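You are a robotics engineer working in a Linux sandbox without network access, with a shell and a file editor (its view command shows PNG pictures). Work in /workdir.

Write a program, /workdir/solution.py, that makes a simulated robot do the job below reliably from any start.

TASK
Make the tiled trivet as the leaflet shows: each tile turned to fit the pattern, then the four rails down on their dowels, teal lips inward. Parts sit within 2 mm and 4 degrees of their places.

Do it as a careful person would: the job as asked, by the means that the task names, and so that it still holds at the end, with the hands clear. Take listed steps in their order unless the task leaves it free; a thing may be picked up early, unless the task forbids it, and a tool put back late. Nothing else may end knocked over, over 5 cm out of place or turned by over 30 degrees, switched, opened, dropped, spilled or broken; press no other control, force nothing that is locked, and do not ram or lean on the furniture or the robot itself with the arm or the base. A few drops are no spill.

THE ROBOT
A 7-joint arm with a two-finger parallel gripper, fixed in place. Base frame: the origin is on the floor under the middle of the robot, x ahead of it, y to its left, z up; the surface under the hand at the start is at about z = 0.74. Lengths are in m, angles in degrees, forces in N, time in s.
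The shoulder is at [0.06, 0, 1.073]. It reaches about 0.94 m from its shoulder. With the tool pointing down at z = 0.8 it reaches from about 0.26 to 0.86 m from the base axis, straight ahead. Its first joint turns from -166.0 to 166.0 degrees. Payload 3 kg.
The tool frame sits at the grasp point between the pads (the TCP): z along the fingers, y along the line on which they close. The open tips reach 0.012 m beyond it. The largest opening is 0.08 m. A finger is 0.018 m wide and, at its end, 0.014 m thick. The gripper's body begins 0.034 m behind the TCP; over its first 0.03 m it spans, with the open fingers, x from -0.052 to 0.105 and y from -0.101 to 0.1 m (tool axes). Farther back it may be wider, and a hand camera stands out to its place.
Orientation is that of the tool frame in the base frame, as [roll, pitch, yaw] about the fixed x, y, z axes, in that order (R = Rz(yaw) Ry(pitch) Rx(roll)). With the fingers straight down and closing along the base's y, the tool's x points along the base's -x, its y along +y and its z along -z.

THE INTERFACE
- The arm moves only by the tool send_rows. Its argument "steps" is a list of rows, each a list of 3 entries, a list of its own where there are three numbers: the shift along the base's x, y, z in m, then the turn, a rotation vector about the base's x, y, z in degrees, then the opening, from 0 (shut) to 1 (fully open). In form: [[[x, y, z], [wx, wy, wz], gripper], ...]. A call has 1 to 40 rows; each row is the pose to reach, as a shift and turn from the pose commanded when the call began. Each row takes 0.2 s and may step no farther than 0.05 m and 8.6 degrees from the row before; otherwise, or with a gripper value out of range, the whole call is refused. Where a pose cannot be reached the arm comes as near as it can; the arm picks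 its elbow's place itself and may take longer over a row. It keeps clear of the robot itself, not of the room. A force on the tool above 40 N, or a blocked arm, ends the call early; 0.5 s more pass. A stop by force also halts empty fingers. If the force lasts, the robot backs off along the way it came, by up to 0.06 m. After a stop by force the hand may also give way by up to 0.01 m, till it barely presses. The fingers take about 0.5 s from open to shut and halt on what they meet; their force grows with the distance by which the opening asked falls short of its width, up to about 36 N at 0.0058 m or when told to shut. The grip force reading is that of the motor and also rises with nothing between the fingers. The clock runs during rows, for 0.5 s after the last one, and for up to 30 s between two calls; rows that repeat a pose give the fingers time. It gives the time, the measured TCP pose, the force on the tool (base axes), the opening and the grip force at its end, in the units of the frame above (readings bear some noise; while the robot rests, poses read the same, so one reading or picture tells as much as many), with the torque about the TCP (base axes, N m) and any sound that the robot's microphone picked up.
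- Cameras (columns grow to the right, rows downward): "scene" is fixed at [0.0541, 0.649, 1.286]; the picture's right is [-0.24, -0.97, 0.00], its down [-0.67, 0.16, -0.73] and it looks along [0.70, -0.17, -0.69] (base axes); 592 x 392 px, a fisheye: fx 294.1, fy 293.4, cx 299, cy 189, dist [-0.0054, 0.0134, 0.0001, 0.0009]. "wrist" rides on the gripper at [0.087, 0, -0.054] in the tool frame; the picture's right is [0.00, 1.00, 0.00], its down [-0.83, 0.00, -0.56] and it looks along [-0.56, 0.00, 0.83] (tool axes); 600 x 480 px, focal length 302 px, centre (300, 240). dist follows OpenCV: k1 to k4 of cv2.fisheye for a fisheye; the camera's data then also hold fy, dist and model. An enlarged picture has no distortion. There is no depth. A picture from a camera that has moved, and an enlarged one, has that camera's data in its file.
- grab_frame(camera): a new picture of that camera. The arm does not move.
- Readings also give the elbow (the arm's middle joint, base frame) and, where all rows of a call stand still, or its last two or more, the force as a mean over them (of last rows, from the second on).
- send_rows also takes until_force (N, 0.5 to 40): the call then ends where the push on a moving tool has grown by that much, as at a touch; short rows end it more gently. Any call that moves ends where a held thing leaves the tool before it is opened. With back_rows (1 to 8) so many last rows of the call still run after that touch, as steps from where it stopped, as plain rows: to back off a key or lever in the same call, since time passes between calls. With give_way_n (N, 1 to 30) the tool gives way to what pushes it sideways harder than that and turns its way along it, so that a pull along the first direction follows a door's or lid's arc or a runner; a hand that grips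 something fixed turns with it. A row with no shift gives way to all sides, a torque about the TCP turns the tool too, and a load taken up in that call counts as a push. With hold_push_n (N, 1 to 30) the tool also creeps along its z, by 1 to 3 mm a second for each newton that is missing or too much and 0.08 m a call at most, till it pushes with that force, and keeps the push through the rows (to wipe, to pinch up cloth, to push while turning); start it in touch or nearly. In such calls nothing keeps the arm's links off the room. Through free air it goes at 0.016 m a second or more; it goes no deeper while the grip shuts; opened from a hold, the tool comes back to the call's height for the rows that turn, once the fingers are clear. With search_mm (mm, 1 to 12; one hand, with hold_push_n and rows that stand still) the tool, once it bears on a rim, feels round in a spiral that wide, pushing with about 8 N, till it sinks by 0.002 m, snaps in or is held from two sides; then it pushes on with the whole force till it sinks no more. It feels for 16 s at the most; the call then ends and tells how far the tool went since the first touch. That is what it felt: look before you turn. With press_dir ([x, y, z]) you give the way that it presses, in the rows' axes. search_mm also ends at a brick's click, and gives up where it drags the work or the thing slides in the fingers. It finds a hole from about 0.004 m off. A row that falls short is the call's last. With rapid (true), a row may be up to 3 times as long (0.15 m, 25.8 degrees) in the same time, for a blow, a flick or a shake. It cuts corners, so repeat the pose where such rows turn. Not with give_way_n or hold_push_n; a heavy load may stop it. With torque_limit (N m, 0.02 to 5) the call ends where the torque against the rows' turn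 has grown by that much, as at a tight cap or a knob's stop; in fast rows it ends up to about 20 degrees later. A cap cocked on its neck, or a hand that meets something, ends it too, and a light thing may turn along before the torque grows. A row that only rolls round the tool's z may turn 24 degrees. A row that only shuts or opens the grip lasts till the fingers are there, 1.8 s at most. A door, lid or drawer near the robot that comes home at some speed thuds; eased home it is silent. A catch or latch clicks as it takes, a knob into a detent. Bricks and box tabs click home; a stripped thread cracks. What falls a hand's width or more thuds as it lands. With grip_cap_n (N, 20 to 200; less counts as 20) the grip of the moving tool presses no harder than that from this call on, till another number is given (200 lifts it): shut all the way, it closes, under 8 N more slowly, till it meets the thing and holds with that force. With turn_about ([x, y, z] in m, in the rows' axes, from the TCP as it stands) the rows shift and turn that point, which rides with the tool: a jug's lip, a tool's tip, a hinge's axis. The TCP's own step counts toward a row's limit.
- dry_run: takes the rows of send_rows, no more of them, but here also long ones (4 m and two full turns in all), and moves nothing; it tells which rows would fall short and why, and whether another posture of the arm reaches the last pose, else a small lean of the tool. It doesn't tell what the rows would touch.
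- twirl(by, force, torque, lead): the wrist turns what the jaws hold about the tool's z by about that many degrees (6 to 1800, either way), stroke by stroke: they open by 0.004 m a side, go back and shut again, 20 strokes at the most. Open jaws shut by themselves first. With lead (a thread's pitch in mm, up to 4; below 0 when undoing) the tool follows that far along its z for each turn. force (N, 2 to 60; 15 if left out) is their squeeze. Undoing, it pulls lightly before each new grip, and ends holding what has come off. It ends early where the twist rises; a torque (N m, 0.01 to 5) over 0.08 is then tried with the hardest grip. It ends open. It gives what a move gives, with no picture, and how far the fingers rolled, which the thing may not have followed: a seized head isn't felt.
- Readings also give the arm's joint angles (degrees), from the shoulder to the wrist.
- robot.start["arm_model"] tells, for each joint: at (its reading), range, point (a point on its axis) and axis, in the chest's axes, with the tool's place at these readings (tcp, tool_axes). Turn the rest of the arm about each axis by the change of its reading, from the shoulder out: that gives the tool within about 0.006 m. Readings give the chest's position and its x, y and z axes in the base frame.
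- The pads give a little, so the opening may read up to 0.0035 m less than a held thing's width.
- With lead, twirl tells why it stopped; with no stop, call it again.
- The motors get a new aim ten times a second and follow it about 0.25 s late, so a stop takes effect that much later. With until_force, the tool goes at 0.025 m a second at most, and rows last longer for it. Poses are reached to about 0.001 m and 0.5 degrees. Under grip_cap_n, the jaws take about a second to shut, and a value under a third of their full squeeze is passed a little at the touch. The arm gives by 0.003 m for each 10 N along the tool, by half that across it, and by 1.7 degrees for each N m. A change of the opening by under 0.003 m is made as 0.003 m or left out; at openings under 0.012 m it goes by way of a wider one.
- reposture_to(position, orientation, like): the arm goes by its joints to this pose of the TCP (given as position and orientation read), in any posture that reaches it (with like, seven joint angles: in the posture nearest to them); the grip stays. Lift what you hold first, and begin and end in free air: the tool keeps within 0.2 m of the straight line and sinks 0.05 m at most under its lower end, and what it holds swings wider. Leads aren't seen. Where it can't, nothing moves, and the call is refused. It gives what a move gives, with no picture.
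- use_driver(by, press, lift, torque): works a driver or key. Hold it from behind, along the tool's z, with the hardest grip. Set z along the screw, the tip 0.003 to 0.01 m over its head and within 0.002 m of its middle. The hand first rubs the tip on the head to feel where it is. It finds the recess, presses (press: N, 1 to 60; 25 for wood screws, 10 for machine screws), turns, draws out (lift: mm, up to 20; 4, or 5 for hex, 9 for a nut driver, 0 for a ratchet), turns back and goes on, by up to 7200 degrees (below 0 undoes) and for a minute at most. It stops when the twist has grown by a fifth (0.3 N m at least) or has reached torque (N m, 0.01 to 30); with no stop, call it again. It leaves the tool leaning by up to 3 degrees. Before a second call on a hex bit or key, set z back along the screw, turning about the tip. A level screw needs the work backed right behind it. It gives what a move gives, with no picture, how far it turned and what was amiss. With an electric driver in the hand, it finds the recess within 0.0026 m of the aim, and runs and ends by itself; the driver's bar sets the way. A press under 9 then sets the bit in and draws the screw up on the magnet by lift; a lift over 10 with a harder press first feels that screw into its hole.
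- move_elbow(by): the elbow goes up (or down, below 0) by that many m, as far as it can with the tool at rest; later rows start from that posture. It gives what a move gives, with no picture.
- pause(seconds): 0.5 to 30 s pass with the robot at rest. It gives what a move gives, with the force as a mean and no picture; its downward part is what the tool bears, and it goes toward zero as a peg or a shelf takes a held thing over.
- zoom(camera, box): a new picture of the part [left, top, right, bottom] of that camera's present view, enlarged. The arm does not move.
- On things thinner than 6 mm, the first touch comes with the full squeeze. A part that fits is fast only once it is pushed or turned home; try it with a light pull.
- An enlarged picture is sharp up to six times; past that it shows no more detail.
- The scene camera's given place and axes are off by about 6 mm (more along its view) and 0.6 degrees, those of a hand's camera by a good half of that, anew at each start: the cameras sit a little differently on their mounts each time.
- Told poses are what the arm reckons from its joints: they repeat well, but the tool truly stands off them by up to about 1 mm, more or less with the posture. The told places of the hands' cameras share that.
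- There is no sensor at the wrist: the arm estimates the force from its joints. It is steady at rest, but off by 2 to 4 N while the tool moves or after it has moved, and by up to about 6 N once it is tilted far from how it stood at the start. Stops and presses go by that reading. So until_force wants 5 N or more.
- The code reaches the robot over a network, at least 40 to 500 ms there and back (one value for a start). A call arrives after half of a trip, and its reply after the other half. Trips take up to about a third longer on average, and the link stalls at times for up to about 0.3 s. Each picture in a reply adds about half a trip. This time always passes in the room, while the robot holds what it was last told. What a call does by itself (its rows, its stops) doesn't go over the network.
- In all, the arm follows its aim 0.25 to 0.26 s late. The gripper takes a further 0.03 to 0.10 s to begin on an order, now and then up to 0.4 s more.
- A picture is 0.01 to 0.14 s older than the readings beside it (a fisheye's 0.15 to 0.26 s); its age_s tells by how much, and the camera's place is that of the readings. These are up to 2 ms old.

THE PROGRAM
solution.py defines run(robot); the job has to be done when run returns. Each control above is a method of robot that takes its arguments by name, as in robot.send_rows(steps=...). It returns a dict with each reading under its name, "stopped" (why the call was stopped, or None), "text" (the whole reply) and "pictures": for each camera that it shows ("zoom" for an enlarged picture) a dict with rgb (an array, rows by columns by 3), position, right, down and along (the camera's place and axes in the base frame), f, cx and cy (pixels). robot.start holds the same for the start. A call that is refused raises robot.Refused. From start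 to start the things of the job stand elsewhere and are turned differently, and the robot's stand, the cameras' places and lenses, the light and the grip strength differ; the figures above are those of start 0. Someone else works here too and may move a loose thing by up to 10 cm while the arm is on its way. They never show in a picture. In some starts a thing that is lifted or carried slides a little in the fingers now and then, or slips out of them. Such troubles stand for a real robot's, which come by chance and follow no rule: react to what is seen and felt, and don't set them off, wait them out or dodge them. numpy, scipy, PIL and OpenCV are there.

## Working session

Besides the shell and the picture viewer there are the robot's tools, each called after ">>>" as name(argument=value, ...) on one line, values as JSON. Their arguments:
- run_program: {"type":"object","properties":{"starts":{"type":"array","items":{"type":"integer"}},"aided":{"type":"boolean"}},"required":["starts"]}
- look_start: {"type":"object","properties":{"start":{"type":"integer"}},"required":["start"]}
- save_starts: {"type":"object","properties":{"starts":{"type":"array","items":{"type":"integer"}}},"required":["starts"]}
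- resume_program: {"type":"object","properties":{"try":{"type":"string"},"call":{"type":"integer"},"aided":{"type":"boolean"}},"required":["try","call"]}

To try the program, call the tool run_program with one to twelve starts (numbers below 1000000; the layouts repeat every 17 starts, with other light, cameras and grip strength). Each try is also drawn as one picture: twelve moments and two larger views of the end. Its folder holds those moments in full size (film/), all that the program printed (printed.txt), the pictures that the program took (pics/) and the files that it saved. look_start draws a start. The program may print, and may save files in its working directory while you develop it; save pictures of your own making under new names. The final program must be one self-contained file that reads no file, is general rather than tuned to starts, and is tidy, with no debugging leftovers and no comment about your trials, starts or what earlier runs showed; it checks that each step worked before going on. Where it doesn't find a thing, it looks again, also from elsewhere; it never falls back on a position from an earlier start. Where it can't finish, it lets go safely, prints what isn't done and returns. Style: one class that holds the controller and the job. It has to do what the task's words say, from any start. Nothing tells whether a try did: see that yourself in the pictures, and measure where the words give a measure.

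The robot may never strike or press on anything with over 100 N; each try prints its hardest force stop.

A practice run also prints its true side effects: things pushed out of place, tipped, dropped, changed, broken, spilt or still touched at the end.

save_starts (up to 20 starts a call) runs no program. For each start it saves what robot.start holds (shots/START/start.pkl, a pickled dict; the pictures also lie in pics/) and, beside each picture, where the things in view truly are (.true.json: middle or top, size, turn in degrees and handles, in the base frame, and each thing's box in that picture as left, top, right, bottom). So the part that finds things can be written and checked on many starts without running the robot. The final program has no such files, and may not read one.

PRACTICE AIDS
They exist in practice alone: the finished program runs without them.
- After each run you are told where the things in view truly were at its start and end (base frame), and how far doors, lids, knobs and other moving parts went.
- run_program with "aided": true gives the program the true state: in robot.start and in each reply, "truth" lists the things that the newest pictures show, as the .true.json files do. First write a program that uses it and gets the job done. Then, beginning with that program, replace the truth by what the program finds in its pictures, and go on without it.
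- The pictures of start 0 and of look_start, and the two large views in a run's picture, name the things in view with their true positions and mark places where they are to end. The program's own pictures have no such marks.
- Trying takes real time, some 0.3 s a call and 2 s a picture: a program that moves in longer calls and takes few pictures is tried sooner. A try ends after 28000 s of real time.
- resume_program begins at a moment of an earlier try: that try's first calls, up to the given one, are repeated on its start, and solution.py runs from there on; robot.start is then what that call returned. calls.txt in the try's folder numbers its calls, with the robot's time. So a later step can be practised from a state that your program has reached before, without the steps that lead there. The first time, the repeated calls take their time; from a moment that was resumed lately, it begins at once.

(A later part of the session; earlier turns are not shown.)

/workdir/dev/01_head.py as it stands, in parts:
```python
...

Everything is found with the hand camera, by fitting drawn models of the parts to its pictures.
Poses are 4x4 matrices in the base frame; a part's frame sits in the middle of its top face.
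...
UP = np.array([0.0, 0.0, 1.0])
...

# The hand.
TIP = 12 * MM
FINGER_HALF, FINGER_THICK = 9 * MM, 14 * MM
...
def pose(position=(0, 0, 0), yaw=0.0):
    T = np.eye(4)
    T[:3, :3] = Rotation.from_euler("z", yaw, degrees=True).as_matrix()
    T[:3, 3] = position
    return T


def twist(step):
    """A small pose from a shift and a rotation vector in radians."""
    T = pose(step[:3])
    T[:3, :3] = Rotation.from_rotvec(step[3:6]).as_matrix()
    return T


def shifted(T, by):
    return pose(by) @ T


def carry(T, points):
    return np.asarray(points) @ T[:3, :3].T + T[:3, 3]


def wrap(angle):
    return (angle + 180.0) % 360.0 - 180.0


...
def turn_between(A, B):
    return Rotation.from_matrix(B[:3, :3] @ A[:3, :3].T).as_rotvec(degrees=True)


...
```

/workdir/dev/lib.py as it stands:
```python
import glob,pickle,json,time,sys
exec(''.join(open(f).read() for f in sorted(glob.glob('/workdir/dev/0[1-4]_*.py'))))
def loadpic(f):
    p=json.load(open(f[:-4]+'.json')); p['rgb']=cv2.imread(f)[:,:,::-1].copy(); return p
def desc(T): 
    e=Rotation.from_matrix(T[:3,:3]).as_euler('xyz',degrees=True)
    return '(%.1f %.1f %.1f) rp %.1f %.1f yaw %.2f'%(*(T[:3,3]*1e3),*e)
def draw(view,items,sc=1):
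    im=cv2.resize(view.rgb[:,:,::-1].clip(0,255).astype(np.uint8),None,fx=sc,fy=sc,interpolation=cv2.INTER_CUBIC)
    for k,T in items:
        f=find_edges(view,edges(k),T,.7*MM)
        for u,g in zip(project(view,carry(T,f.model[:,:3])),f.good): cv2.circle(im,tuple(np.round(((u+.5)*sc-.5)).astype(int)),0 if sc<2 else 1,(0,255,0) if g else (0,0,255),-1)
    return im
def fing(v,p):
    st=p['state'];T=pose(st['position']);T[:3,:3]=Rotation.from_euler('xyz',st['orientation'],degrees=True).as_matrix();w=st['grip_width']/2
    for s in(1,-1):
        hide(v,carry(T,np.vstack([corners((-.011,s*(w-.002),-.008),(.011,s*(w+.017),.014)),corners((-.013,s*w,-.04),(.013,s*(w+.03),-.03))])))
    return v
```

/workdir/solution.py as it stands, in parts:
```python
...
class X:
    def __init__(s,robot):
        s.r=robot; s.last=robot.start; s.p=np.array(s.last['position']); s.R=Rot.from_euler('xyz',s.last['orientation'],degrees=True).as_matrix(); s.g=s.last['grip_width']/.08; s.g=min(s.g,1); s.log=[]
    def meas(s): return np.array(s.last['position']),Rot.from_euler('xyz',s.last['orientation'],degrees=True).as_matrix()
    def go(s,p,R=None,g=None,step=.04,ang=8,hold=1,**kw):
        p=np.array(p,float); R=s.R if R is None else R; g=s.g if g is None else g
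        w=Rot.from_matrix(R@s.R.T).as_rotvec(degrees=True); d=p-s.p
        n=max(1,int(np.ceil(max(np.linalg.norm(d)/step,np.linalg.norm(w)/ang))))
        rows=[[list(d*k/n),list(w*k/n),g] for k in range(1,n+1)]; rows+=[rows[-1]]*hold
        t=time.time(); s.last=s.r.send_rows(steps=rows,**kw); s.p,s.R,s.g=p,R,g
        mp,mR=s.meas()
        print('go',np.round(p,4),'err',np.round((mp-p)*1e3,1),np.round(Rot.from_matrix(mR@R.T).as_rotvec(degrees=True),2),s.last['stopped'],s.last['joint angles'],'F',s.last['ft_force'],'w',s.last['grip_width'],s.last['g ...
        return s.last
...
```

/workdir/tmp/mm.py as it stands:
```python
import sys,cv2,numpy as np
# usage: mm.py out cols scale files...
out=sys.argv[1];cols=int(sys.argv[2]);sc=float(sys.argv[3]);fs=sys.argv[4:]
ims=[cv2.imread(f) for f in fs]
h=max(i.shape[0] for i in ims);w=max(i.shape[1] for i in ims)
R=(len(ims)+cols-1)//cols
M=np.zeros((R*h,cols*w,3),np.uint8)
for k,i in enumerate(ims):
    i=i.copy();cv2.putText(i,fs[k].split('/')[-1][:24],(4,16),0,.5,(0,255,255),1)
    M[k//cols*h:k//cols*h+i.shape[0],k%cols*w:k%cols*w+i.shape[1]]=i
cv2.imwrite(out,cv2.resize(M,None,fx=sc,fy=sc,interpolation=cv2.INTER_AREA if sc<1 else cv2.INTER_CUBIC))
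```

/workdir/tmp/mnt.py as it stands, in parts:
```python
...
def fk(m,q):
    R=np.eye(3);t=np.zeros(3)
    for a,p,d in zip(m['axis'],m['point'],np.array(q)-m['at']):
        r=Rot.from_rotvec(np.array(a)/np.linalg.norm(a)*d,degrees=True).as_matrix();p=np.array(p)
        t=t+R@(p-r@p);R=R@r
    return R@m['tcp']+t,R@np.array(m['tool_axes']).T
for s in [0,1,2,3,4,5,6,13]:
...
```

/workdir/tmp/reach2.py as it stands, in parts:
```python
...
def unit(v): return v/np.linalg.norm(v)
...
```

```bash
cd /workdir; cat > dev/04_plan.py <<'E'
# ---------------------------------------------------------------- the robot's own shape

class Arm:
    """The seven-joint arm's geometry: postures for a tool pose, and the room that its links take."""

    def __init__(self, model, chest):
        self.zero = np.array(model["at"])
        self.limits = np.array(model["range"])
        self.axes = np.array([unit(axis) for axis in model["axis"]] + [model["tool_axes"][0]])
        self.points = np.array(model["point"]) + chest
        self.shoulder = self.points[0]

    @staticmethod
    def bends(axes):
        chain = np.vstack([[1.0, 0.0, 0.0], axes])
        before, about, after = chain[:-2], chain[1:-1], chain[2:]
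        return np.degrees(np.arctan2((np.cross(before, after) * about).sum(1), (before * after).sum(1)))

    def joints(self, posture):
        middle = self.limits.mean(1)
        return middle + wrap(self.zero + self.bends(posture.axes) - self.bends(self.axes) - middle)

    def at_joints(self, angles):
        T, axes, points = np.eye(4), [], []
        for axis, point, turn in zip(self.axes, self.points, np.radians(np.subtract(angles, self.zero))):
            axes.append(T[:3, :3] @ axis)
            points.append(carry(T, point))
            T = T @ pose(point) @ twist([0, 0, 0, *axis * turn]) @ pose(-point)
        return SimpleNamespace(axes=np.array(axes + [T[:3, :3] @ self.axes[7]]), elbow=points[3], wrist=points[5])

    def posture(self, T, swing=0.0):
        """The posture whose wrist is swung by this angle about the tool's axis, or None if there is none."""
        along = T[:3, 2]
        head = T[:3, 3] - WRIST_HEIGHT * along
        side = unit(np.cross(along, head - self.shoulder))
        out = np.cross(side, along) * np.cos(np.radians(swing)) + side * np.sin(np.radians(swing))
        wrist = head - WRIST_OFFSET * out
        stretch = np.linalg.norm(wrist - self.shoulder)
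        if not 0.25 < stretch < LONGEST_STRETCH:
            return None
        line, hinge = (wrist - self.shoulder) / stretch, np.cross(out, along)
        upper, fore = np.hypot(UPPER_ARM, ELBOW_OFFSET), np.hypot(FOREARM, ELBOW_OFFSET)
        rise = np.arccos((upper ** 2 + stretch ** 2 - fore ** 2) / (2 * upper * stretch))
        fall = np.arcsin(np.sin(rise) * upper / fore) + np.arctan2(ELBOW_OFFSET, FOREARM)
        across = hinge - line * (hinge @ line)
        share = (hinge @ line) / np.tan(fall) / np.linalg.norm(across)
        if abs(share) > 1:
            return None
        lift = share * unit(across) + np.sqrt(1 - share ** 2) * np.cross(line, unit(across))
        elbow = self.shoulder + upper * (np.cos(rise) * line + np.sin(rise) * lift)
        rise += np.arctan2(ELBOW_OFFSET, UPPER_ARM)
        upper_axis, fore_axis = np.cos(rise) * line + np.sin(rise) * lift, np.cos(fall) * line - np.sin(fall) * lift
        axes = [UP, unit(np.cross(UP, upper_axis)), upper_axis, np.cross(lift, line), fore_axis, hinge, along, T[:3, 0]]
        return SimpleNamespace(axes=np.array(axes), elbow=elbow, wrist=wrist, stretch=stretch,
                               swivel=np.degrees(np.arcsin(lift @ unit(np.cross(UP, line)))))

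    def links(self, posture):
        """The middles of balls of LINK_RADIUS that fill the links."""
        upper, hinge, fore, wrist_hinge, along = posture.axes[2:7]
        knuckle = posture.elbow + np.outer([-1, 0, 1], hinge) * LINK_RADIUS
        balls = [knuckle + share * (end - knuckle) for share in np.linspace(0, 1, 4)
                 for end in (self.shoulder + 0.22 * upper, posture.wrist - 0.28 * fore)]
        balls += [posture.wrist - np.outer([0, 0.07, 0.14, 0.21], fore),
                  posture.wrist + 0.06 * wrist_hinge - np.outer([0, 0.05, 0.1, 0.15], fore),
                  posture.wrist + WRIST_OFFSET * np.cross(along, wrist_hinge) + np.outer([0, 0.04, 0.08], along)]
        return np.vstack(balls)


def block(T, low, high):
    return SimpleNamespace(T=T, low=np.array(low, float), high=np.array(high, float))


def clearance(points, blocks):
    """The least distance from any of the points to any of the blocks; below zero inside one."""
    least = np.inf
    for body in blocks:
        local = (points - body.T[:3, 3]) @ body.T[:3, :3]
        beyond = np.maximum(body.low - local, local - body.high)
        least = min(least, (np.linalg.norm(np.maximum(beyond, 0), axis=1) + np.minimum(beyond.max(1), 0)).min())
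    return least
E
python - <<'E'
s=open('/workdir/dev/01_head.py').read()
s=s.replace('''# The hand.
''','''# The robot.
UPPER_ARM, FOREARM, ELBOW_OFFSET, LINK_RADIUS = 0.316, 0.384, 0.0825, 0.056
WRIST_OFFSET, WRIST_HEIGHT, LONGEST_STRETCH = 0.088, 0.207, 0.715
''')
s=s.replace('''def wrap(angle):''','''def unit(vector):
    return np.asarray(vector) / np.linalg.norm(vector)


def wrap(angle):''')
open('/workdir/dev/01_head.py','w').write(s)
E
cat > tmp/t7.py <<'E'
exec(open('/workdir/dev/lib.py').read())
d=pickle.load(open('shots/13/start.pkl','rb'));A=Arm(d['arm_model'],d['chest position'])
for p in pickle.load(open('runs/005_start13/log.pkl','rb'))[::3]:
    st=p['state'];T=pose(st['position']);T[:3,:3]=Rotation.from_euler('xyz',st['orientation'],degrees=True).as_matrix()
    c=[(np.linalg.norm(P.elbow-st['elbow']),s,P) for s in np.arange(-40,40,.25) if (P:=A.posture(T,s))]
    if not c: print('none');continue
    e,s,P=min(c,key=lambda x:x[0]);F=A.at_joints(st['joint angles'])
    print(round(e,4),s,round(P.swivel),A.joints(P).round(1),st['joint angles'],(F.elbow-st['elbow']).round(3),np.abs(A.links(F)-A.links(P)).max().round(4))
t=time.time()
for i in range(100):A.links(A.posture(T))
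print(time.time()-t)
E
python tmp/t7.py
```

```text
0.0009 -7.25 -11 [-162.    31.8  166.1  129.7   -7.5   81.5    7.3] [18.3, -31.9, -14.2, 129.7, -7.6, 81.5, 7.4] [-0.001 -0.    -0.   ] 0.0011
none
0.0003 3.0 3 [ 17.3  19.1  -9.8 119.3   4.4  41.2   4.8] [17.5, 19.1, -10.0, 119.4, 4.5, 41.2, 4.8] [0. 0. 0.] 0.0003
0.019 -40.0 3 [  12.2   15.   -11.2  133.9  -47.9   -2.4 -129.4] [-1.0, 15.1, 1.1, 131.8, -60.7, 0.2, -119.4] [-0.    -0.001 -0.   ] 0.0238
0.0008 -11.25 -17 [ -16.3   38.3   28.1   89.7  -20.    57.9 -162.6] [-16.1, 38.2, 27.8, 89.8, -19.7, 57.8, -162.8] [ 0. -0.  0.] 0.0009
0.0003 -32.0 -2 [ -32.9   23.8    4.5  137.8  -34.   -15.4 -164.1] [-32.5, 23.8, 3.7, 137.5, -36.0, -15.4, -162.1] [-0.  0. -0.] 0.0037
0.0005 31.5 39 [ 103.3   43.4  -66.6  121.6   44.3   19.5 -167.8] [103.4, 43.5, -66.7, 121.6, 44.6, 19.6, -167.9] [-0.  0. -0.] 0.0007
0.0012 31.75 50 [ 82.5  56.1 -66.5  98.7  57.9  65.6 -92.3] [82.5, 56.2, -66.6, 98.7, 58.0, 65.8, -92.4] [-0.    -0.001  0.001] 0.0003
0.0412 39.75 52 [107.2  56.  -72.9 118.6  64.3  50.1   0.7] [109.5, 64.1, -77.7, 118.0, 71.6, 57.0, -2.0] [ 0. -0.  0.] 0.0393
0.06989765167236328
```

```bash
cd /workdir; cat > dev/04_plan.py <<'E'
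# ---------------------------------------------------------------- the robot's own shape

def read_arm(reading):
    model = reading["arm_model"]
    points = np.array(model["point"]) + reading["chest position"]
    return SimpleNamespace(zero=np.array(model["at"]), limits=np.array(model["range"]), points=points,
                           axes=np.array([unit(axis) for axis in model["axis"]] + [model["tool_axes"][0]]),
                           shoulder=points[0])


def bends(axes):
    """The angle at each joint, between the axes before and after it."""
    chain = np.vstack([[1.0, 0.0, 0.0], axes])
    before, about, after = chain[:-2], chain[1:-1], chain[2:]
    return np.degrees(np.arctan2((np.cross(before, after) * about).sum(1), (before * after).sum(1)))


def posture_at(arm, joints):
    T, axes, points = np.eye(4), [], []
    for axis, point, turn in zip(arm.axes, arm.points, np.radians(np.subtract(joints, arm.zero))):
        axes.append(T[:3, :3] @ axis)
        points.append(carry(T, point))
        T = T @ pose(point) @ twist([0, 0, 0, *axis * turn]) @ pose(-point)
    return SimpleNamespace(axes=np.array(axes), elbow=points[3], wrist=points[5])


def posture_for(arm, T, swing=0.0):
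    """The posture that holds the tool at T, the wrist swung by an angle about the tool's axis; None if out of reach."""
    along = T[:3, 2]
    head = T[:3, 3] - WRIST_HEIGHT * along
    side = unit(np.cross(along, head - arm.shoulder))
    out = np.cross(side, along) * np.cos(np.radians(swing)) + side * np.sin(np.radians(swing))
    wrist = head - WRIST_OFFSET * out
    stretch = np.linalg.norm(wrist - arm.shoulder)
    if not SHORTEST_STRETCH < stretch < LONGEST_STRETCH:
        return None
    line, hinge = (wrist - arm.shoulder) / stretch, np.cross(out, along)
    upper, fore = np.hypot(UPPER_ARM, ELBOW_OFFSET), np.hypot(FOREARM, ELBOW_OFFSET)
    rise = np.arccos((upper ** 2 + stretch ** 2 - fore ** 2) / (2 * upper * stretch))
    fall = np.arcsin(np.sin(rise) * upper / fore) + np.arctan2(ELBOW_OFFSET, FOREARM)
    across = hinge - line * (hinge @ line)
    share = (hinge @ line) / np.tan(fall) / np.linalg.norm(across)
    if abs(share) > 1:
        return None
    lift = share * unit(across) + np.sqrt(1 - share ** 2) * np.cross(line, unit(across))
    elbow = arm.shoulder + upper * (np.cos(rise) * line + np.sin(rise) * lift)
    rise += np.arctan2(ELBOW_OFFSET, UPPER_ARM)
    upper_axis, fore_axis = np.cos(rise) * line + np.sin(rise) * lift, np.cos(fall) * line - np.sin(fall) * lift
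    axes = np.array([UP, unit(np.cross(UP, upper_axis)), upper_axis, np.cross(lift, line), fore_axis, hinge, along,
                     T[:3, 0]])
    middle = arm.limits.mean(1)
    joints = middle + wrap(arm.zero + bends(axes) - bends(arm.axes) - middle)
    return SimpleNamespace(axes=axes, elbow=elbow, wrist=wrist, stretch=stretch, joints=joints,
                           swivel=np.degrees(np.arctan2(lift @ unit(np.cross(UP, line)), lift[2])),
                           spare=(np.ptp(arm.limits, axis=1) / 2 - np.abs(joints - middle))[5:].min())


def link_balls(arm, posture):
    """The middles of balls of LINK_RADIUS that fill the arm's links."""
    upper, hinge, fore, wrist_hinge, along = posture.axes[2:7]
    knuckle = posture.elbow + np.outer([-1, 0, 1], hinge) * LINK_RADIUS
    balls = [knuckle + share * (end - knuckle) for share in np.linspace(0, 1, 4)
             for end in (arm.shoulder + 0.22 * upper, posture.wrist - 0.28 * fore)]
    return np.vstack(balls + [
        posture.wrist - np.outer([0, 0.07, 0.14, 0.21], fore),
        posture.wrist - np.outer([0, 0.05, 0.1, 0.15], fore) + np.outer([0.07, 0.07, 0.06, 0.05], wrist_hinge),
        posture.wrist + WRIST_OFFSET * np.cross(along, wrist_hinge) + np.outer([0, 0.04, 0.08], along)])


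def block(T, low, high):
    return SimpleNamespace(T=T, low=np.array(low, float), high=np.array(high, float))


def clearance(points, blocks):
    """The least distance from any of the points to any of the blocks; below zero inside one."""
    least = np.inf
    for body in blocks:
        local = (points - body.T[:3, 3]) @ body.T[:3, :3]
        beyond = np.maximum(body.low - local, local - body.high)
        least = min(least, (np.linalg.norm(np.maximum(beyond, 0), axis=1) + np.minimum(beyond.max(1), 0)).min())
    return least
E
python - <<'E'
s=open('/workdir/dev/01_head.py').read()
s=s.replace("WRIST_OFFSET, WRIST_HEIGHT, LONGEST_STRETCH = 0.088, 0.207, 0.715","WRIST_OFFSET, WRIST_HEIGHT = 0.088, 0.207\nSHORTEST_STRETCH, LONGEST_STRETCH = 0.25, 0.715")
open('/workdir/dev/01_head.py','w').write(s)
E
cat > tmp/x1.py <<'E'
DOWN=np.diag([-1.,1,-1,1])
def hand(p,yaw,tilt=0): return pose(p,yaw)@DOWN@twist([0,0,0,0,np.radians(tilt),0])
class X:
    def __init__(s,r):
        s.r=r;s.note(r.start);s.g=1.;s.arm=read_arm(r.start);s.leaf=[]
    def note(s,rep):
        s.last=rep;s.T=pose(rep['position']);s.T[:3,:3]=Rotation.from_euler('xyz',rep['orientation'],degrees=True).as_matrix()
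    def say(s,tag):
        P=posture_at(s.arm,s.last['joint angles']);line=unit(P.wrist-s.arm.shoulder);l=P.elbow-s.arm.shoulder;l=unit(l-line*(l@line))
        print(tag,np.round(s.T[:3,3],4),s.last['joint angles'],'sw %.0f ez %.3f clr %.3f'%(np.degrees(np.arctan2(l@unit(np.cross(UP,line)),l[2])),P.elbow[2],clearance(link_balls(s.arm,P),s.leaf)-LINK_RADIUS),s.last['ft_force'],s.last['stopped'],s.last['grip_width'],s.last['time'])
    def go(s,G,tag='go',step=.04,g=None,**kw):
        if g is not None:s.g=g
        d=G[:3,3]-s.T[:3,3];w=turn_between(s.T,G);n=max(1,int(np.ceil(max(np.linalg.norm(d)/step,np.linalg.norm(w)/8))))
        s.note(s.r.send_rows(steps=[[list(d*k/n),list(w*k/n),s.g] for k in range(1,n+1)],**kw))
        s.say(tag+' e'+str(((s.T[:3,3]-G[:3,3])*1e3).round(1))+str(turn_between(G,s.T).round(1)))
    def elbow(s,by):
        s.note(s.r.move_elbow(by=by));s.say('elbow')
    def rep(s,T,like):
        try:s.note(s.r.reposture_to(position=list(T[:3,3]),orientation=list(Rotation.from_matrix(T[:3,:3]).as_euler('xyz',degrees=True)),like=list(like)));s.say('reposture')
        except s.r.Refused as e: print('refused',e)
def run(robot):
    x=X(robot);x.leaf=[block(pose((.44,-.374,.744))@twist([0,0,0,0,-np.radians(30),0]),(-.004,-.212,0),(0,.212,.302))]
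    x.say('start');x.go(shifted(x.T,(0,0,1.2-x.T[2,3])));x.go(hand((.5,.05,1.2),0));x.elbow(.2);print(x.last['text'][:300])
    x.go(hand((.5,.05,.9),90));x.go(hand((.52,.0,.82),170),g=.7);x.elbow(.2)
    for tilt in(0,20,35,45,55):
        x.go(hand((.56,.0,.79),170,tilt));x.go(hand((.56,.0,.745),170,tilt),'touch%d'%tilt,step=.002,until_force=6);print(x.last['moment']);x.go(shifted(x.T,(0,0,.04)))
    c=np.array([.86,-.365,.75])
    def grasp(tilt,off):
        T=pose(c,83+90)@pose((off,0,0))@hand((0,0,0),0,tilt);T[2,3]+=.012*np.cos(np.radians(tilt))+.009*np.sin(np.radians(tilt))-.008;return T
    G=grasp(40,.018)
    x.go(hand((.7,-.1,.92),160,20));x.go(shifted(G,(-.03,.015,.12)));x.elbow(.1);print(x.last['text'][:300])
    d=robot.dry_run(steps=[[[.03,-.015,-.12],[0,0,0],.7]]);print({k:v for k,v in d.items() if k!='pictures'})
    x.go(shifted(G,(0,0,.06)));x.elbow(.1);robot.grab_frame(camera='wrist')
    for h in(.045,.03,.015,0): x.go(shifted(G,(0,0,h)),'down',step=.004,until_force=8)
    robot.grab_frame(camera='wrist');robot.grab_frame(camera='scene')
    x.go(shifted(G,(0,0,.08)))
    H=shifted(G,(0,0,.08))
    P=min([p for s in range(-60,61,2) if (p:=posture_for(x.arm,H,s))],key=lambda p:abs(p.swivel-50));print(P.joints,P.swivel)
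    x.rep(H,P.joints)
    for h in(.06,.03,.015,0): x.go(shifted(G,(0,0,h)),'down',step=.004,until_force=8)
    robot.grab_frame(camera='scene')
    x.go(x.T,g=0);x.go(shifted(G,(0,0,.04)));robot.grab_frame(camera='wrist');x.go(hand((.7,-.1,.82),160,40));x.go(hand((.55,0,.8),160,40));x.elbow(.3)
    robot.grab_frame(camera='wrist')
E
cat dev/01_head.py dev/04_plan.py tmp/x1.py > solution.py
```

```text
(no output)
```

>>> run_program(starts=[18])

```text
start 18: the program crashed; ended at 36 s after 20 calls; force stops 0; side effects: none; picture: runs/008_start18/film.png
truly, at the start (base frame, m): blue tile middle [0.496, -0.388, 0.754], turned 2.0 degrees; green tile middle [0.652, -0.31, 0.754], turned 0.0 degrees; green tile middle [0.652, -0.232, 0.754], turned 177.0 degrees; blue tile middle [0.574, -0.232, 0.754], turned 180.0 degrees; green tile middle [0.86, -0.365, 0.745], turned 83.0 degrees; yellow tile middle [0.574, -0.388, 0.754], turned -2.0 degrees; yellow tile middle [0.704, -0.417, 0.754], turned 24.0 degrees; green tile middle [0.73, -0.31, 0.754], turned -2.0 degrees; blue tile middle [0.574, -0.31, 0.754], turned 93.0 degrees; green tile middle [0.496, -0.232, 0.754], turned 88.0 degrees; green tile middle [0.73, -0.232, 0.754], turned -177.0 degrees; blue tile middle [0.496, -0.31, 0.754], turned -178.0 degrees; long rail middle [0.634, 0.184, 0.756], turned -172.0 degrees; long rail middle [0.618, 0.303, 0.756], turned -172.0 degrees; short rail middle [0.626, 0.244, 0.756], turned -172.0 degrees; short rail middle [0.61, 0.362, 0.756], turned -172.0 degrees
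truly, at the end (base frame, m): blue tile middle [0.496, -0.388, 0.754], turned 2.0 degrees; green tile middle [0.652, -0.31, 0.754], turned 0.0 degrees; green tile middle [0.652, -0.232, 0.754], turned 177.0 degrees; blue tile middle [0.574, -0.232, 0.754], turned 180.0 degrees; green tile middle [0.86, -0.365, 0.745], turned 83.0 degrees; yellow tile middle [0.574, -0.388, 0.754], turned -2.0 degrees; yellow tile middle [0.704, -0.417, 0.754], turned 24.0 degrees; green tile middle [0.73, -0.31, 0.754], turned -2.0 degrees; blue tile middle [0.574, -0.31, 0.754], turned 93.0 degrees; green tile middle [0.496, -0.232, 0.754], turned 88.0 degrees; green tile middle [0.73, -0.232, 0.754], turned -177.0 degrees; blue tile middle [0.496, -0.31, 0.754], turned -178.0 degrees; long rail middle [0.634, 0.184, 0.756], turned -172.0 degrees; long rail middle [0.618, 0.303, 0.756], turned -172.0 degrees; short rail middle [0.626, 0.244, 0.756], turned -172.0 degrees; short rail middle [0.61, 0.362, 0.756], turned -172.0 degrees
.2
[-0.04, 0.01, -0.01]
go e[-0.2  0.2 -0. ][ 0.1 -0.   0.5] [ 0.5599 -0.0008  0.7946] [8.0, 25.0, -2.1, 145.5, 23.5, -10.7, -187.7] sw 1 ez 1.325 clr 0.158 [0.4, -1.5, -0.6] None 0.0559 25.2
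go e[ 0.9 -0.6  0.1][-0.1  0.9 -0.2] [ 5.609e-01 -6.000e-04  7.901e-01] [15.4, 32.5, -10.8, 148.9, 8.1, -33.8, -170.0] sw 7 ez 1.296 clr 0.126 [-0.5, -0.2, -1.2] None 0.0559 29.7
touch35 e[ 0.9 -0.8 45.1][-0.1  0.9 -0.2] [ 0.5609 -0.0008  0.7901] [16.2, 32.5, -11.8, 149.0, 7.2, -33.8, -169.0] sw 8 ez 1.296 clr 0.124 [-1.2, 0.4, -0.7] None 0.0559 30.7
[-0.13, -0.21, -0.12]
go e[-0.3  0.5 -0.2][0. 0. 0.] [ 5.606e-01 -3.000e-04  8.299e-01] [19.2, 24.5, -14.5, 152.0, 8.6, -28.7, -171.0] sw 7 ez 1.328 clr 0.132 [0.1, 0.3, 0.1] None 0.0559 31.9
go e[ 1.2 -0.6 33.4][ 1.3  8.6 -0.3] [ 5.612e-01 -6.000e-04  8.234e-01] [24.8, 28.0, -20.9, 151.8, 3.6, -32.8, -164.3] sw 11 ez 1.316 clr 0.121 [-0.6, -0.4, 0.6] None 0.0559 32.7
touch45 e[ 1.4 -0.5 76. ][ 1.2  8.6 -0.4] [ 5.614e-01 -5.000e-04  8.210e-01] [28.1, 29.1, -24.8, 151.7, 0.3, -33.0, -160.3] sw 14 ez 1.313 clr 0.115 [-0.3, -0.1, 0.4] None 0.0559 33.9
[-0.11, -0.06, -0.13]
go e[-0.1  0.7  0.2][ 0.1 -0.   0.2] [5.613e-01 2.000e-04 8.612e-01] [32.3, 20.8, -28.9, 154.2, 2.3, -27.4, -164.1] sw 11 ez 1.343 clr 0.125 [-0.8, -0.8, -1.0] None 0.0559 34.9
go e[ 2.   0.9 61.1][ 2.5 16.1 -0.3] [0.562  0.0009 0.8511] [34.4, 25.1, -30.9, 153.9, 0.5, -32.6, -160.3] sw 14 ez 1.329 clr 0.119 [0.0, -0.4, -0.3] None 0.0559 35.8
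Traceback (most recent call last):
  File "solution.py", line 213, in run
    x.go(hand((.56,.0,.79),170,tilt));x.go(hand((.56,.0,.745),170,tilt),'touch%d'%tilt,step=.002,until_force=6);print(x.last['moment']);x.go(shifted(x.T,(0,0,.04)))
                                      ~~~~^^^^^^^^^^^^^^^^^^^^^^^^^^^^^^^^^^^^^^^^^^^^^^^^^^^^^^^^^^^^^^^^^^^^^
  File "solution.py", line 201, in go
    s.note(s.r.send_rows(steps=[[list(d*k/n),list(w*k/n),s.g] for k in range(1,n+1)],**kw))
           ~~~~~~~~~~~~~^^^^^^^^^^^^^^^^^^^^^^^^^^^^^^^^^^^^^^^^^^^^^^^^^^^^^^^^^^^^^^^^^^
Refused: the rows must be a list of 1 to 40 entries
```

```bash
cd /workdir; head -20 runs/008_start18/printed.txt | cut -c1-250; python - <<'E'
s=open('tmp/x1.py').read()
s=s.replace("x.go(hand((.5,.05,.9),90));x.go(hand((.52,.0,.82),170),g=.7);x.elbow(.2)","x.go(hand((.48,.0,.82),0),g=.7)")
s=s.replace("x.go(hand((.56,.0,.79),170,tilt));x.go(hand((.56,.0,.745),170,tilt),","x.go(hand((.44,.0,.785),0,tilt));x.go(hand((.44,.0,.745),0,tilt),")
s=s.replace("x.go(hand((.7,-.1,.92),160,20))","x.go(hand((.6,0,.92),80));x.go(hand((.7,-.1,.92),160,20))")
s=s.replace("n=max(1,int(","n=max(1,min(40,int(").replace("/8))))","/8)))))")
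s=s.replace("def __init__(s,r):","def __init__(s,r):\n        np.set_printoptions(suppress=True)")
open('tmp/x1.py','w').write(s)
E
cat dev/01_head.py dev/04_plan.py tmp/x1.py > solution.py
```

```text
start [0.4028 0.2704 1.0116] [37.7, -14.6, 0.6, 144.2, 0.2, 50.5, 38.1] sw 0 ez 1.400 clr 0.355 [0.0, 0.0, 0.0] None 0.0801 0.0
go e[-0.5  0.3 -0.5][0. 0. 0.] [0.4023 0.2707 1.1995] [36.4, -22.5, 1.6, 123.1, 0.6, 79.3, 37.7] sw 1 ez 1.397 clr 0.360 [0.6, -1.5, -1.3] None 0.0801 1.6
go e[ 0.6 -0.7  0.4][0.1 0.1 0.1] [0.5006 0.0493 1.2004] [27.3, -22.3, -17.5, 121.7, -6.5, 79.8, 12.1] sw -12 ez 1.395 clr 0.368 [0.6, -2.1, -0.9] None 0.0801 3.7
elbow [0.5005 0.0494 1.2004] [27.2, -22.3, -17.3, 121.8, -6.6, 79.7, 12.3] sw -12 ez 1.395 clr 0.368 [0.7, -1.6, -0.7] None 0.0801 4.6
time: 4.6
position: [0.5005, 0.0494, 1.2004]
orientation: [-180.0, 0.0, 180.0]
ft_force: [0.7, -1.6, -0.7]
moment: [0.07, 0.18, -0.07]
grip_width: 0.0801
gripper_force: 0.0
joint angles: [27.2, -22.3, -17.3, 121.8, -6.6, 79.7, 12.3]
elbow: [0.029, -0.0442, 1.395]
out of reach, approached as far as t
go e[ 0.  -0.1  0.3][-0.   0.2  0.2] [0.5    0.0499 0.9003] [41.1, -0.1, -34.7, 148.1, -0.1, 32.2, -83.7] sw -0 ez 1.389 clr 0.202 [1.5, -0.6, 0.1] None 0.0801 7.6
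go e[ 0.1  0.4 -0.2][ 0.2 -0.2 -0.2] [5.201e-01 4.000e-04 8.198e-01] [24.2, 16.1, -21.4, 144.4, 16.6, 21.2, -181.9] sw 6 ez 1.356 clr 0.170 [0.2, -1.5, 0.5] None 0.0559 10.2
elbow [5.201e-01 6.000e-04 8.199e-01] [24.3, 16.1, -21.5, 144.4, 16.6, 21.3, -181.6] sw 6 ez 1.356 clr 0.170 [0.0, -1.7, 0.0] None 0.0559 11.1
go e[ 0.  -0.4 -0.9][0.1 0.2 0.2] [ 5.600e-01 -4.000e-04  7.891e-01] [19.9, 25.3, -17.1, 135.3, 20.2, 21.8, -184.8] sw 7 ez 1.325 clr 0.186 [-0.4, -0.7, -2.1] None 0.0559 12.1
touch0 e[ 0.6 -0.3  7.2][0.1 0.1 0.2] [ 5.606e-01 -3.000e-04  7.522e-01] [17.7, 31.1, -14.0, 133.4, 24.5, 17.8, -188.1] sw 8 ez 1.302 clr 0.179 [1.2, -2.0, 0.4] stopped in row 22: the force on the tool changed by as much as was asked; the commanded p
[0.16, 0.11, 0.06]
```

>>> run_program(starts=[18])

```text
start 18: the program ran to its end; ended at 81 s after 47 calls; force stops 0; side effects: trivet green2 is still touched; picture: runs/009_start18/film.png
truly, at the start (base frame, m): blue tile middle [0.496, -0.388, 0.754], turned 2.0 degrees; green tile middle [0.652, -0.31, 0.754], turned 0.0 degrees; green tile middle [0.652, -0.232, 0.754], turned 177.0 degrees; blue tile middle [0.574, -0.232, 0.754], turned 180.0 degrees; green tile middle [0.86, -0.365, 0.745], turned 83.0 degrees; yellow tile middle [0.574, -0.388, 0.754], turned -2.0 degrees; yellow tile middle [0.704, -0.417, 0.754], turned 24.0 degrees; green tile middle [0.73, -0.31, 0.754], turned -2.0 degrees; blue tile middle [0.574, -0.31, 0.754], turned 93.0 degrees; green tile middle [0.496, -0.232, 0.754], turned 88.0 degrees; green tile middle [0.73, -0.232, 0.754], turned -177.0 degrees; blue tile middle [0.496, -0.31, 0.754], turned -178.0 degrees; long rail middle [0.634, 0.184, 0.756], turned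 -172.0 degrees; long rail middle [0.618, 0.303, 0.756], turned -172.0 degrees; short rail middle [0.626, 0.244, 0.756], turned -172.0 degrees; short rail middle [0.61, 0.362, 0.756], turned -172.0 degrees
truly, at the end (base frame, m): blue tile middle [0.496, -0.388, 0.754], turned 2.0 degrees; green tile middle [0.652, -0.31, 0.754], turned 0.0 degrees; green tile middle [0.652, -0.232, 0.754], turned 177.0 degrees; blue tile middle [0.574, -0.232, 0.754], turned 180.0 degrees; green tile middle [0.568, -0.005, 0.788], turned 70.0 degrees; yellow tile middle [0.574, -0.388, 0.754], turned -2.0 degrees; yellow tile middle [0.704, -0.417, 0.754], turned 24.0 degrees; green tile middle [0.73, -0.31, 0.754], turned -2.0 degrees; blue tile middle [0.574, -0.31, 0.754], turned 93.0 degrees; green tile middle [0.496, -0.232, 0.754], turned 88.0 degrees; green tile middle [0.73, -0.232, 0.754], turned -177.0 degrees; blue tile middle [0.496, -0.31, 0.754], turned -178.0 degrees; long rail middle [0.634, 0.184, 0.756], turned -172.0 degrees; long rail middle [0.618, 0.303, 0.756], turned -172.0 degrees; short rail middle [0.626, 0.244, 0.756], turned -172.0 degrees; short rail middle [0.61, 0.362, 0.756], turned -172.0 degrees
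194.8] sw -31 ez 1.086 clr -0.003 [-0.6, 0.7, -0.8] None 0.0559 52.3
down e[-1.4 -0.9 -2.9][-0.1  0.2  0.1] [ 0.8407 -0.3637  0.7841] [-44.4, 77.6, 30.4, 58.7, -25.8, 13.2, -195.9] sw -32 ez 1.072 clr -0.018 [-1.8, 0.6, 0.4] None 0.0559 53.9
down e[0.5 0.4 0. ][ 0.1 -0.2  0.2] [ 0.8426 -0.3624  0.772 ] [-43.9, 80.0, 30.9, 56.2, -25.7, 13.0, -196.9] sw -33 ez 1.058 clr -0.031 [-0.8, 0.1, 0.6] None 0.0559 55.3
down e[ 0.7  0.6 -0.3][ 0.   0.3 -0.3] [ 0.8428 -0.3622  0.7567] [-42.8, 82.4, 30.4, 53.3, -25.6, 13.5, -196.9] sw -33 ez 1.044 clr -0.044 [-2.8, 0.3, -0.8] None 0.0559 56.7
go e[-1.3 -0.7 -0.4][ 0.1 -0.2  0. ] [ 0.8408 -0.3635  0.8366] [-46.6, 70.6, 31.5, 64.7, -26.5, 14.3, -193.6] sw -31 ez 1.112 clr 0.023 [-2.2, -0.8, 0.2] None 0.0559 58.3
[ -6.382614    70.42853885 -31.40307385  59.40797322  77.33181542
  29.63120964 116.95126366] 30.05100076542714
reposture [ 0.8422 -0.3622  0.8369] [-6.6, 70.2, -30.8, 59.6, 76.6, 29.4, 117.2] sw 29 ez 1.114 clr 0.100 [-1.6, -0.2, -0.3] None 0.0559 66.5
down e[-0.2 -1.   0.5][-0.1  0.1  0. ] [ 0.8419 -0.3638  0.8175] [-7.6, 72.7, -29.9, 57.3, 76.9, 28.5, 116.8] sw 29 ez 1.099 clr 0.087 [-1.7, 0.9, 0.8] None 0.0559 68.1
down e[-0.1  0.4  0.2][ 0.1 -0.3  0. ] [ 0.842  -0.3624  0.7872] [-9.1, 76.6, -28.1, 53.7, 77.8, 26.8, 115.8] sw 29 ez 1.076 clr 0.066 [0.2, -0.7, 0.2] None 0.0559 70.3
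down e[ 0.6  0.2 -0.5][-0.1  0.2  0. ] [ 0.8427 -0.3626  0.7715] [-9.7, 79.3, -28.2, 50.8, 77.0, 26.7, 117.2] sw 29 ez 1.060 clr 0.053 [-1.0, -0.6, -1.1] None 0.0559 71.7
down e[-0.2  0.2  0.4][ 0.   0.1 -0. ] [ 0.8419 -0.3626  0.7574] [-10.5, 81.5, -27.7, 48.5, 76.9, 26.2, 117.4] sw 29 ez 1.048 clr 0.042 [-1.4, -0.7, 0.9] None 0.0559 73.3
go e[ 0.   0.2 -0.3][-0.1  0.   0. ] [ 0.8419 -0.3624  0.7571] [-10.4, 81.5, -27.7, 48.5, 76.9, 26.2, 117.4] sw 29 ez 1.048 clr 0.043 [-1.2, -0.3, 0.6] None 0.0471 75.0
go e[-0.4 -0.6 -0.5][ 0.  -0.3 -0. ] [ 0.8417 -0.3634  0.7965] [-9.2, 75.0, -27.5, 55.1, 76.8, 26.8, 115.8] sw 28 ez 1.084 clr 0.072 [0.0, -0.6, -1.5] None 0.0471 76.0
go e[-0.3 -0.6  0.7][-0.2  0.1 -0.1] [ 0.6997 -0.1006  0.8207] [27.2, 45.7, -29.9, 103.7, 135.4, 1.0, 76.9] sw 21 ez 1.243 clr 0.202 [-1.9, -0.9, -2.2] None 0.0471 78.5
go e[ 0.7  0.7 -0.4][ 0.1 -0.  -0. ] [0.5507 0.0007 0.7996] [72.3, 49.8, -55.1, 133.0, 154.1, 13.2, 84.9] sw 41 ez 1.241 clr 0.162 [-0.6, -0.3, -0.5] None 0.0471 80.2
elbow [0.5507 0.0012 0.7997] [67.9, 45.7, -52.8, 131.9, 160.7, 11.2, 73.6] sw 36 ez 1.258 clr 0.162 [-1.2, -1.0, -0.4] None 0.0471 81.3
```

```bash
cd /workdir; sed -n 13,200p runs/009_start18/printed.txt | cut -c1-330 | grep -v "^go e" | head -40; grep "^go e" runs/009_start18/printed.txt | sed -n 14,18p;  python tmp/mm.py tmp/a.png 3 1 $(ls runs/009_start18/pics/*.png | tail -6)
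```

```text
elbow: [0.029, -0.043, 1.395]
out of reach, approached as far as th
touch0 e[0.  0.6 7.3][0. 0. 0.] [0.44   0.0006 0.7523] [11.8, 21.5, -5.3, 154.9, 27.6, 4.2, -20.7] sw 2 ez 1.337 clr 0.120 [0.8, -1.7, -1.7] stopped in row 19: the force on the tool changed by as much as was asked; the commanded pose now lies on the row's line, as far along as the tool got 0.0559 12.6
[0.1, 0.06, -0.07]
touch20 e[-0.4  0.1  9.9][-0.   0.1  0.1] [0.4396 0.0001 0.7549] [21.4, 24.0, -18.4, 143.4, 14.9, 34.9, -10.8] sw 8 ez 1.330 clr 0.137 [2.1, -2.8, -1.0] stopped in row 17: the force on the tool changed by as much as was asked; the commanded pose now lies on the row's line, as far along as the tool got 0.0559 18.8
[0.27, 0.12, -0.22]
touch35 e[-0.3  0.1 10. ][ 0.  0. -0.] [0.4397 0.0001 0.755 ] [20.1, 30.2, -18.5, 132.2, 12.0, 55.0, -9.0] sw 10 ez 1.307 clr 0.146 [2.6, -2.6, 0.3] stopped in row 18: the force on the tool changed by as much as was asked; the commanded pose now lies on the row's line, as far along as the tool got 0.0559 25.0
[0.22, 0.28, -0.07]
touch45 e[ 0.4 -0.3  9.8][ 0.  -0.1 -0. ] [ 0.4404 -0.0003  0.7548] [18.5, 35.6, -17.6, 124.0, 10.8, 67.7, -8.5] sw 11 ez 1.284 clr 0.151 [1.7, -2.4, -0.2] stopped in row 17: the force on the tool changed by as much as was asked; the commanded pose now lies on the row's line, as far along as the tool got 0.0559 31.0
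[0.34, 0.27, -0.16]
touch55 e[ 0.4 -0.6 11.7][-0.1 -0.1  0.2] [ 0.4404 -0.0006  0.7567] [16.7, 41.4, -16.5, 115.7, 9.5, 80.1, -8.2] sw 12 ez 1.258 clr 0.153 [3.5, -3.0, -1.4] stopped in row 16: the force on the tool changed by as much as was asked; the commanded pose now lies on the row's line, as far along as the tool got 0.0559 37.0
[0.41, 0.37, -0.07]
elbow [ 0.8132 -0.3461  0.877 ] [-45.4, 56.9, 25.4, 81.4, -12.7, 8.5, -199.0] sw -22 ez 1.183 clr 0.103 [-1.7, -2.2, 0.2] None 0.0559 47.8
time: 47.8
position: [0.8132, -0.3461, 0.877]
orientation: [179.8, -40.2, -6.8]
ft_force: [-1.7, -2.2, 0.2]
moment: [0.05, -0.15, 0.04]
grip_width: 0.0559
gripper_force: 0.0
joint angles: [-45.4, 56.9, 25.4, 81.4, -12.7, 8.5, -199.0]
elbow: [0.3, -0.193, 1.1831]
out of reach, approached as far as th
{'stopped': None, 'text': 'every row is in reach', 'every row is in reach': ''}
elbow [ 0.8415 -0.3635  0.8169] [-43.7, 72.0, 27.9, 63.1, -19.8, 12.8, -198.0] sw -28 ez 1.101 clr 0.015 [-0.6, -0.7, -1.7] None 0.0559 50.7
down e[1.3 0.4 2.9][ 0.2 -0.  -0.3] [ 0.8434 -0.3624  0.8049] [-44.6, 75.0, 30.3, 60.5, -25.4, 13.6, -194.8] sw -31 ez 1.086 clr -0.003 [-0.6, 0.7, -0.8] None 0.0559 52.3
down e[-1.4 -0.9 -2.9][-0.1  0.2  0.1] [ 0.8407 -0.3637  0.7841] [-44.4, 77.6, 30.4, 58.7, -25.8, 13.2, -195.9] sw -32 ez 1.072 clr -0.018 [-1.8, 0.6, 0.4] None 0.0559 53.9
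down e[0.5 0.4 0. ][ 0.1 -0.2  0.2] [ 0.8426 -0.3624  0.772 ] [-43.9, 80.0, 30.9, 56.2, -25.7, 13.0, -196.9] sw -33 ez 1.058 clr -0.031 [-0.8, 0.1, 0.6] None 0.0559 55.3
down e[ 0.7  0.6 -0.3][ 0.   0.3 -0.3] [ 0.8428 -0.3622  0.7567] [-42.8, 82.4, 30.4, 53.3, -25.6, 13.5, -196.9] sw -33 ez 1.044 clr -0.044 [-2.8, 0.3, -0.8] None 0.0559 56.7
[ -6.382614    70.42853885 -31.40307385  59.40797322  77.33181542
  29.63120964 116.95126366] 30.05100076542714
reposture [ 0.8422 -0.3622  0.8369] [-6.6, 70.2, -30.8, 59.6, 76.6, 29.4, 117.2] sw 29 ez 1.114 clr 0.100 [-1.6, -0.2, -0.3] None 0.0559 66.5
down e[-0.2 -1.   0.5][-0.1  0.1  0. ] [ 0.8419 -0.3638  0.8175] [-7.6, 72.7, -29.9, 57.3, 76.9, 28.5, 116.8] sw 29 ez 1.099 clr 0.087 [-1.7, 0.9, 0.8] None 0.0559 68.1
down e[-0.1  0.4  0.2][ 0.1 -0.3  0. ] [ 0.842  -0.3624  0.7872] [-9.1, 76.6, -28.1, 53.7, 77.8, 26.8, 115.8] sw 29 ez 1.076 clr 0.066 [0.2, -0.7, 0.2] None 0.0559 70.3
down e[ 0.6  0.2 -0.5][-0.1  0.2  0. ] [ 0.8427 -0.3626  0.7715] [-9.7, 79.3, -28.2, 50.8, 77.0, 26.7, 117.2] sw 29 ez 1.060 clr 0.053 [-1.0, -0.6, -1.1] None 0.0559 71.7
down e[-0.2  0.2  0.4][ 0.   0.1 -0. ] [ 0.8419 -0.3626  0.7574] [-10.5, 81.5, -27.7, 48.5, 76.9, 26.2, 117.4] sw 29 ez 1.048 clr 0.042 [-1.4, -0.7, 0.9] None 0.0559 73.3
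elbow [0.5507 0.0012 0.7997] [67.9, 45.7, -52.8, 131.9, 160.7, 11.2, 73.6] sw 36 ez 1.258 clr 0.162 [-1.2, -1.0, -0.4] None 0.0471 81.3
go e[ 0.3 -0.3  0.6][-0.3  0.4  0.2] [ 0.6003 -0.0003  0.9206] [8.4, 11.3, -8.4, 128.4, 2.0, 40.8, -81.5] sw 2 ez 1.367 clr 0.246 [0.7, -1.2, -1.4] None 0.0559 41.1
go e[-0.6 -0.2 -0.3][ 0.3  0.3 -0.2] [ 0.6994 -0.1002  0.9197] [-8.1, 21.7, -1.0, 119.9, -9.7, 19.4, -160.1] sw 0 ez 1.336 clr 0.217 [0.4, -2.2, -0.3] None 0.0559 43.9
go e[ 1.1  1.7 -0.1][-0.2 -0.1  0.2] [ 0.8132 -0.3461  0.8769] [-48.7, 58.5, 29.1, 80.6, -23.5, 9.5, -191.6] sw -25 ez 1.177 clr 0.094 [-0.2, -1.7, -0.4] None 0.0559 46.7
go e[-0.9 -0.8 -0.4][-0.2 -0.1  0.1] [ 0.8412 -0.3636  0.8166] [-45.2, 72.9, 30.1, 62.8, -24.9, 13.3, -195.1] sw -30 ez 1.098 clr 0.010 [-1.1, 0.8, 0.4] None 0.0559 49.7
go e[-1.3 -0.7 -0.4][ 0.1 -0.2  0. ] [ 0.8408 -0.3635  0.8366] [-46.6, 70.6, 31.5, 64.7, -26.5, 14.3, -193.6] sw -31 ez 1.112 clr 0.023 [-2.2, -0.8, 0.2] None 0.0559 58.3
```

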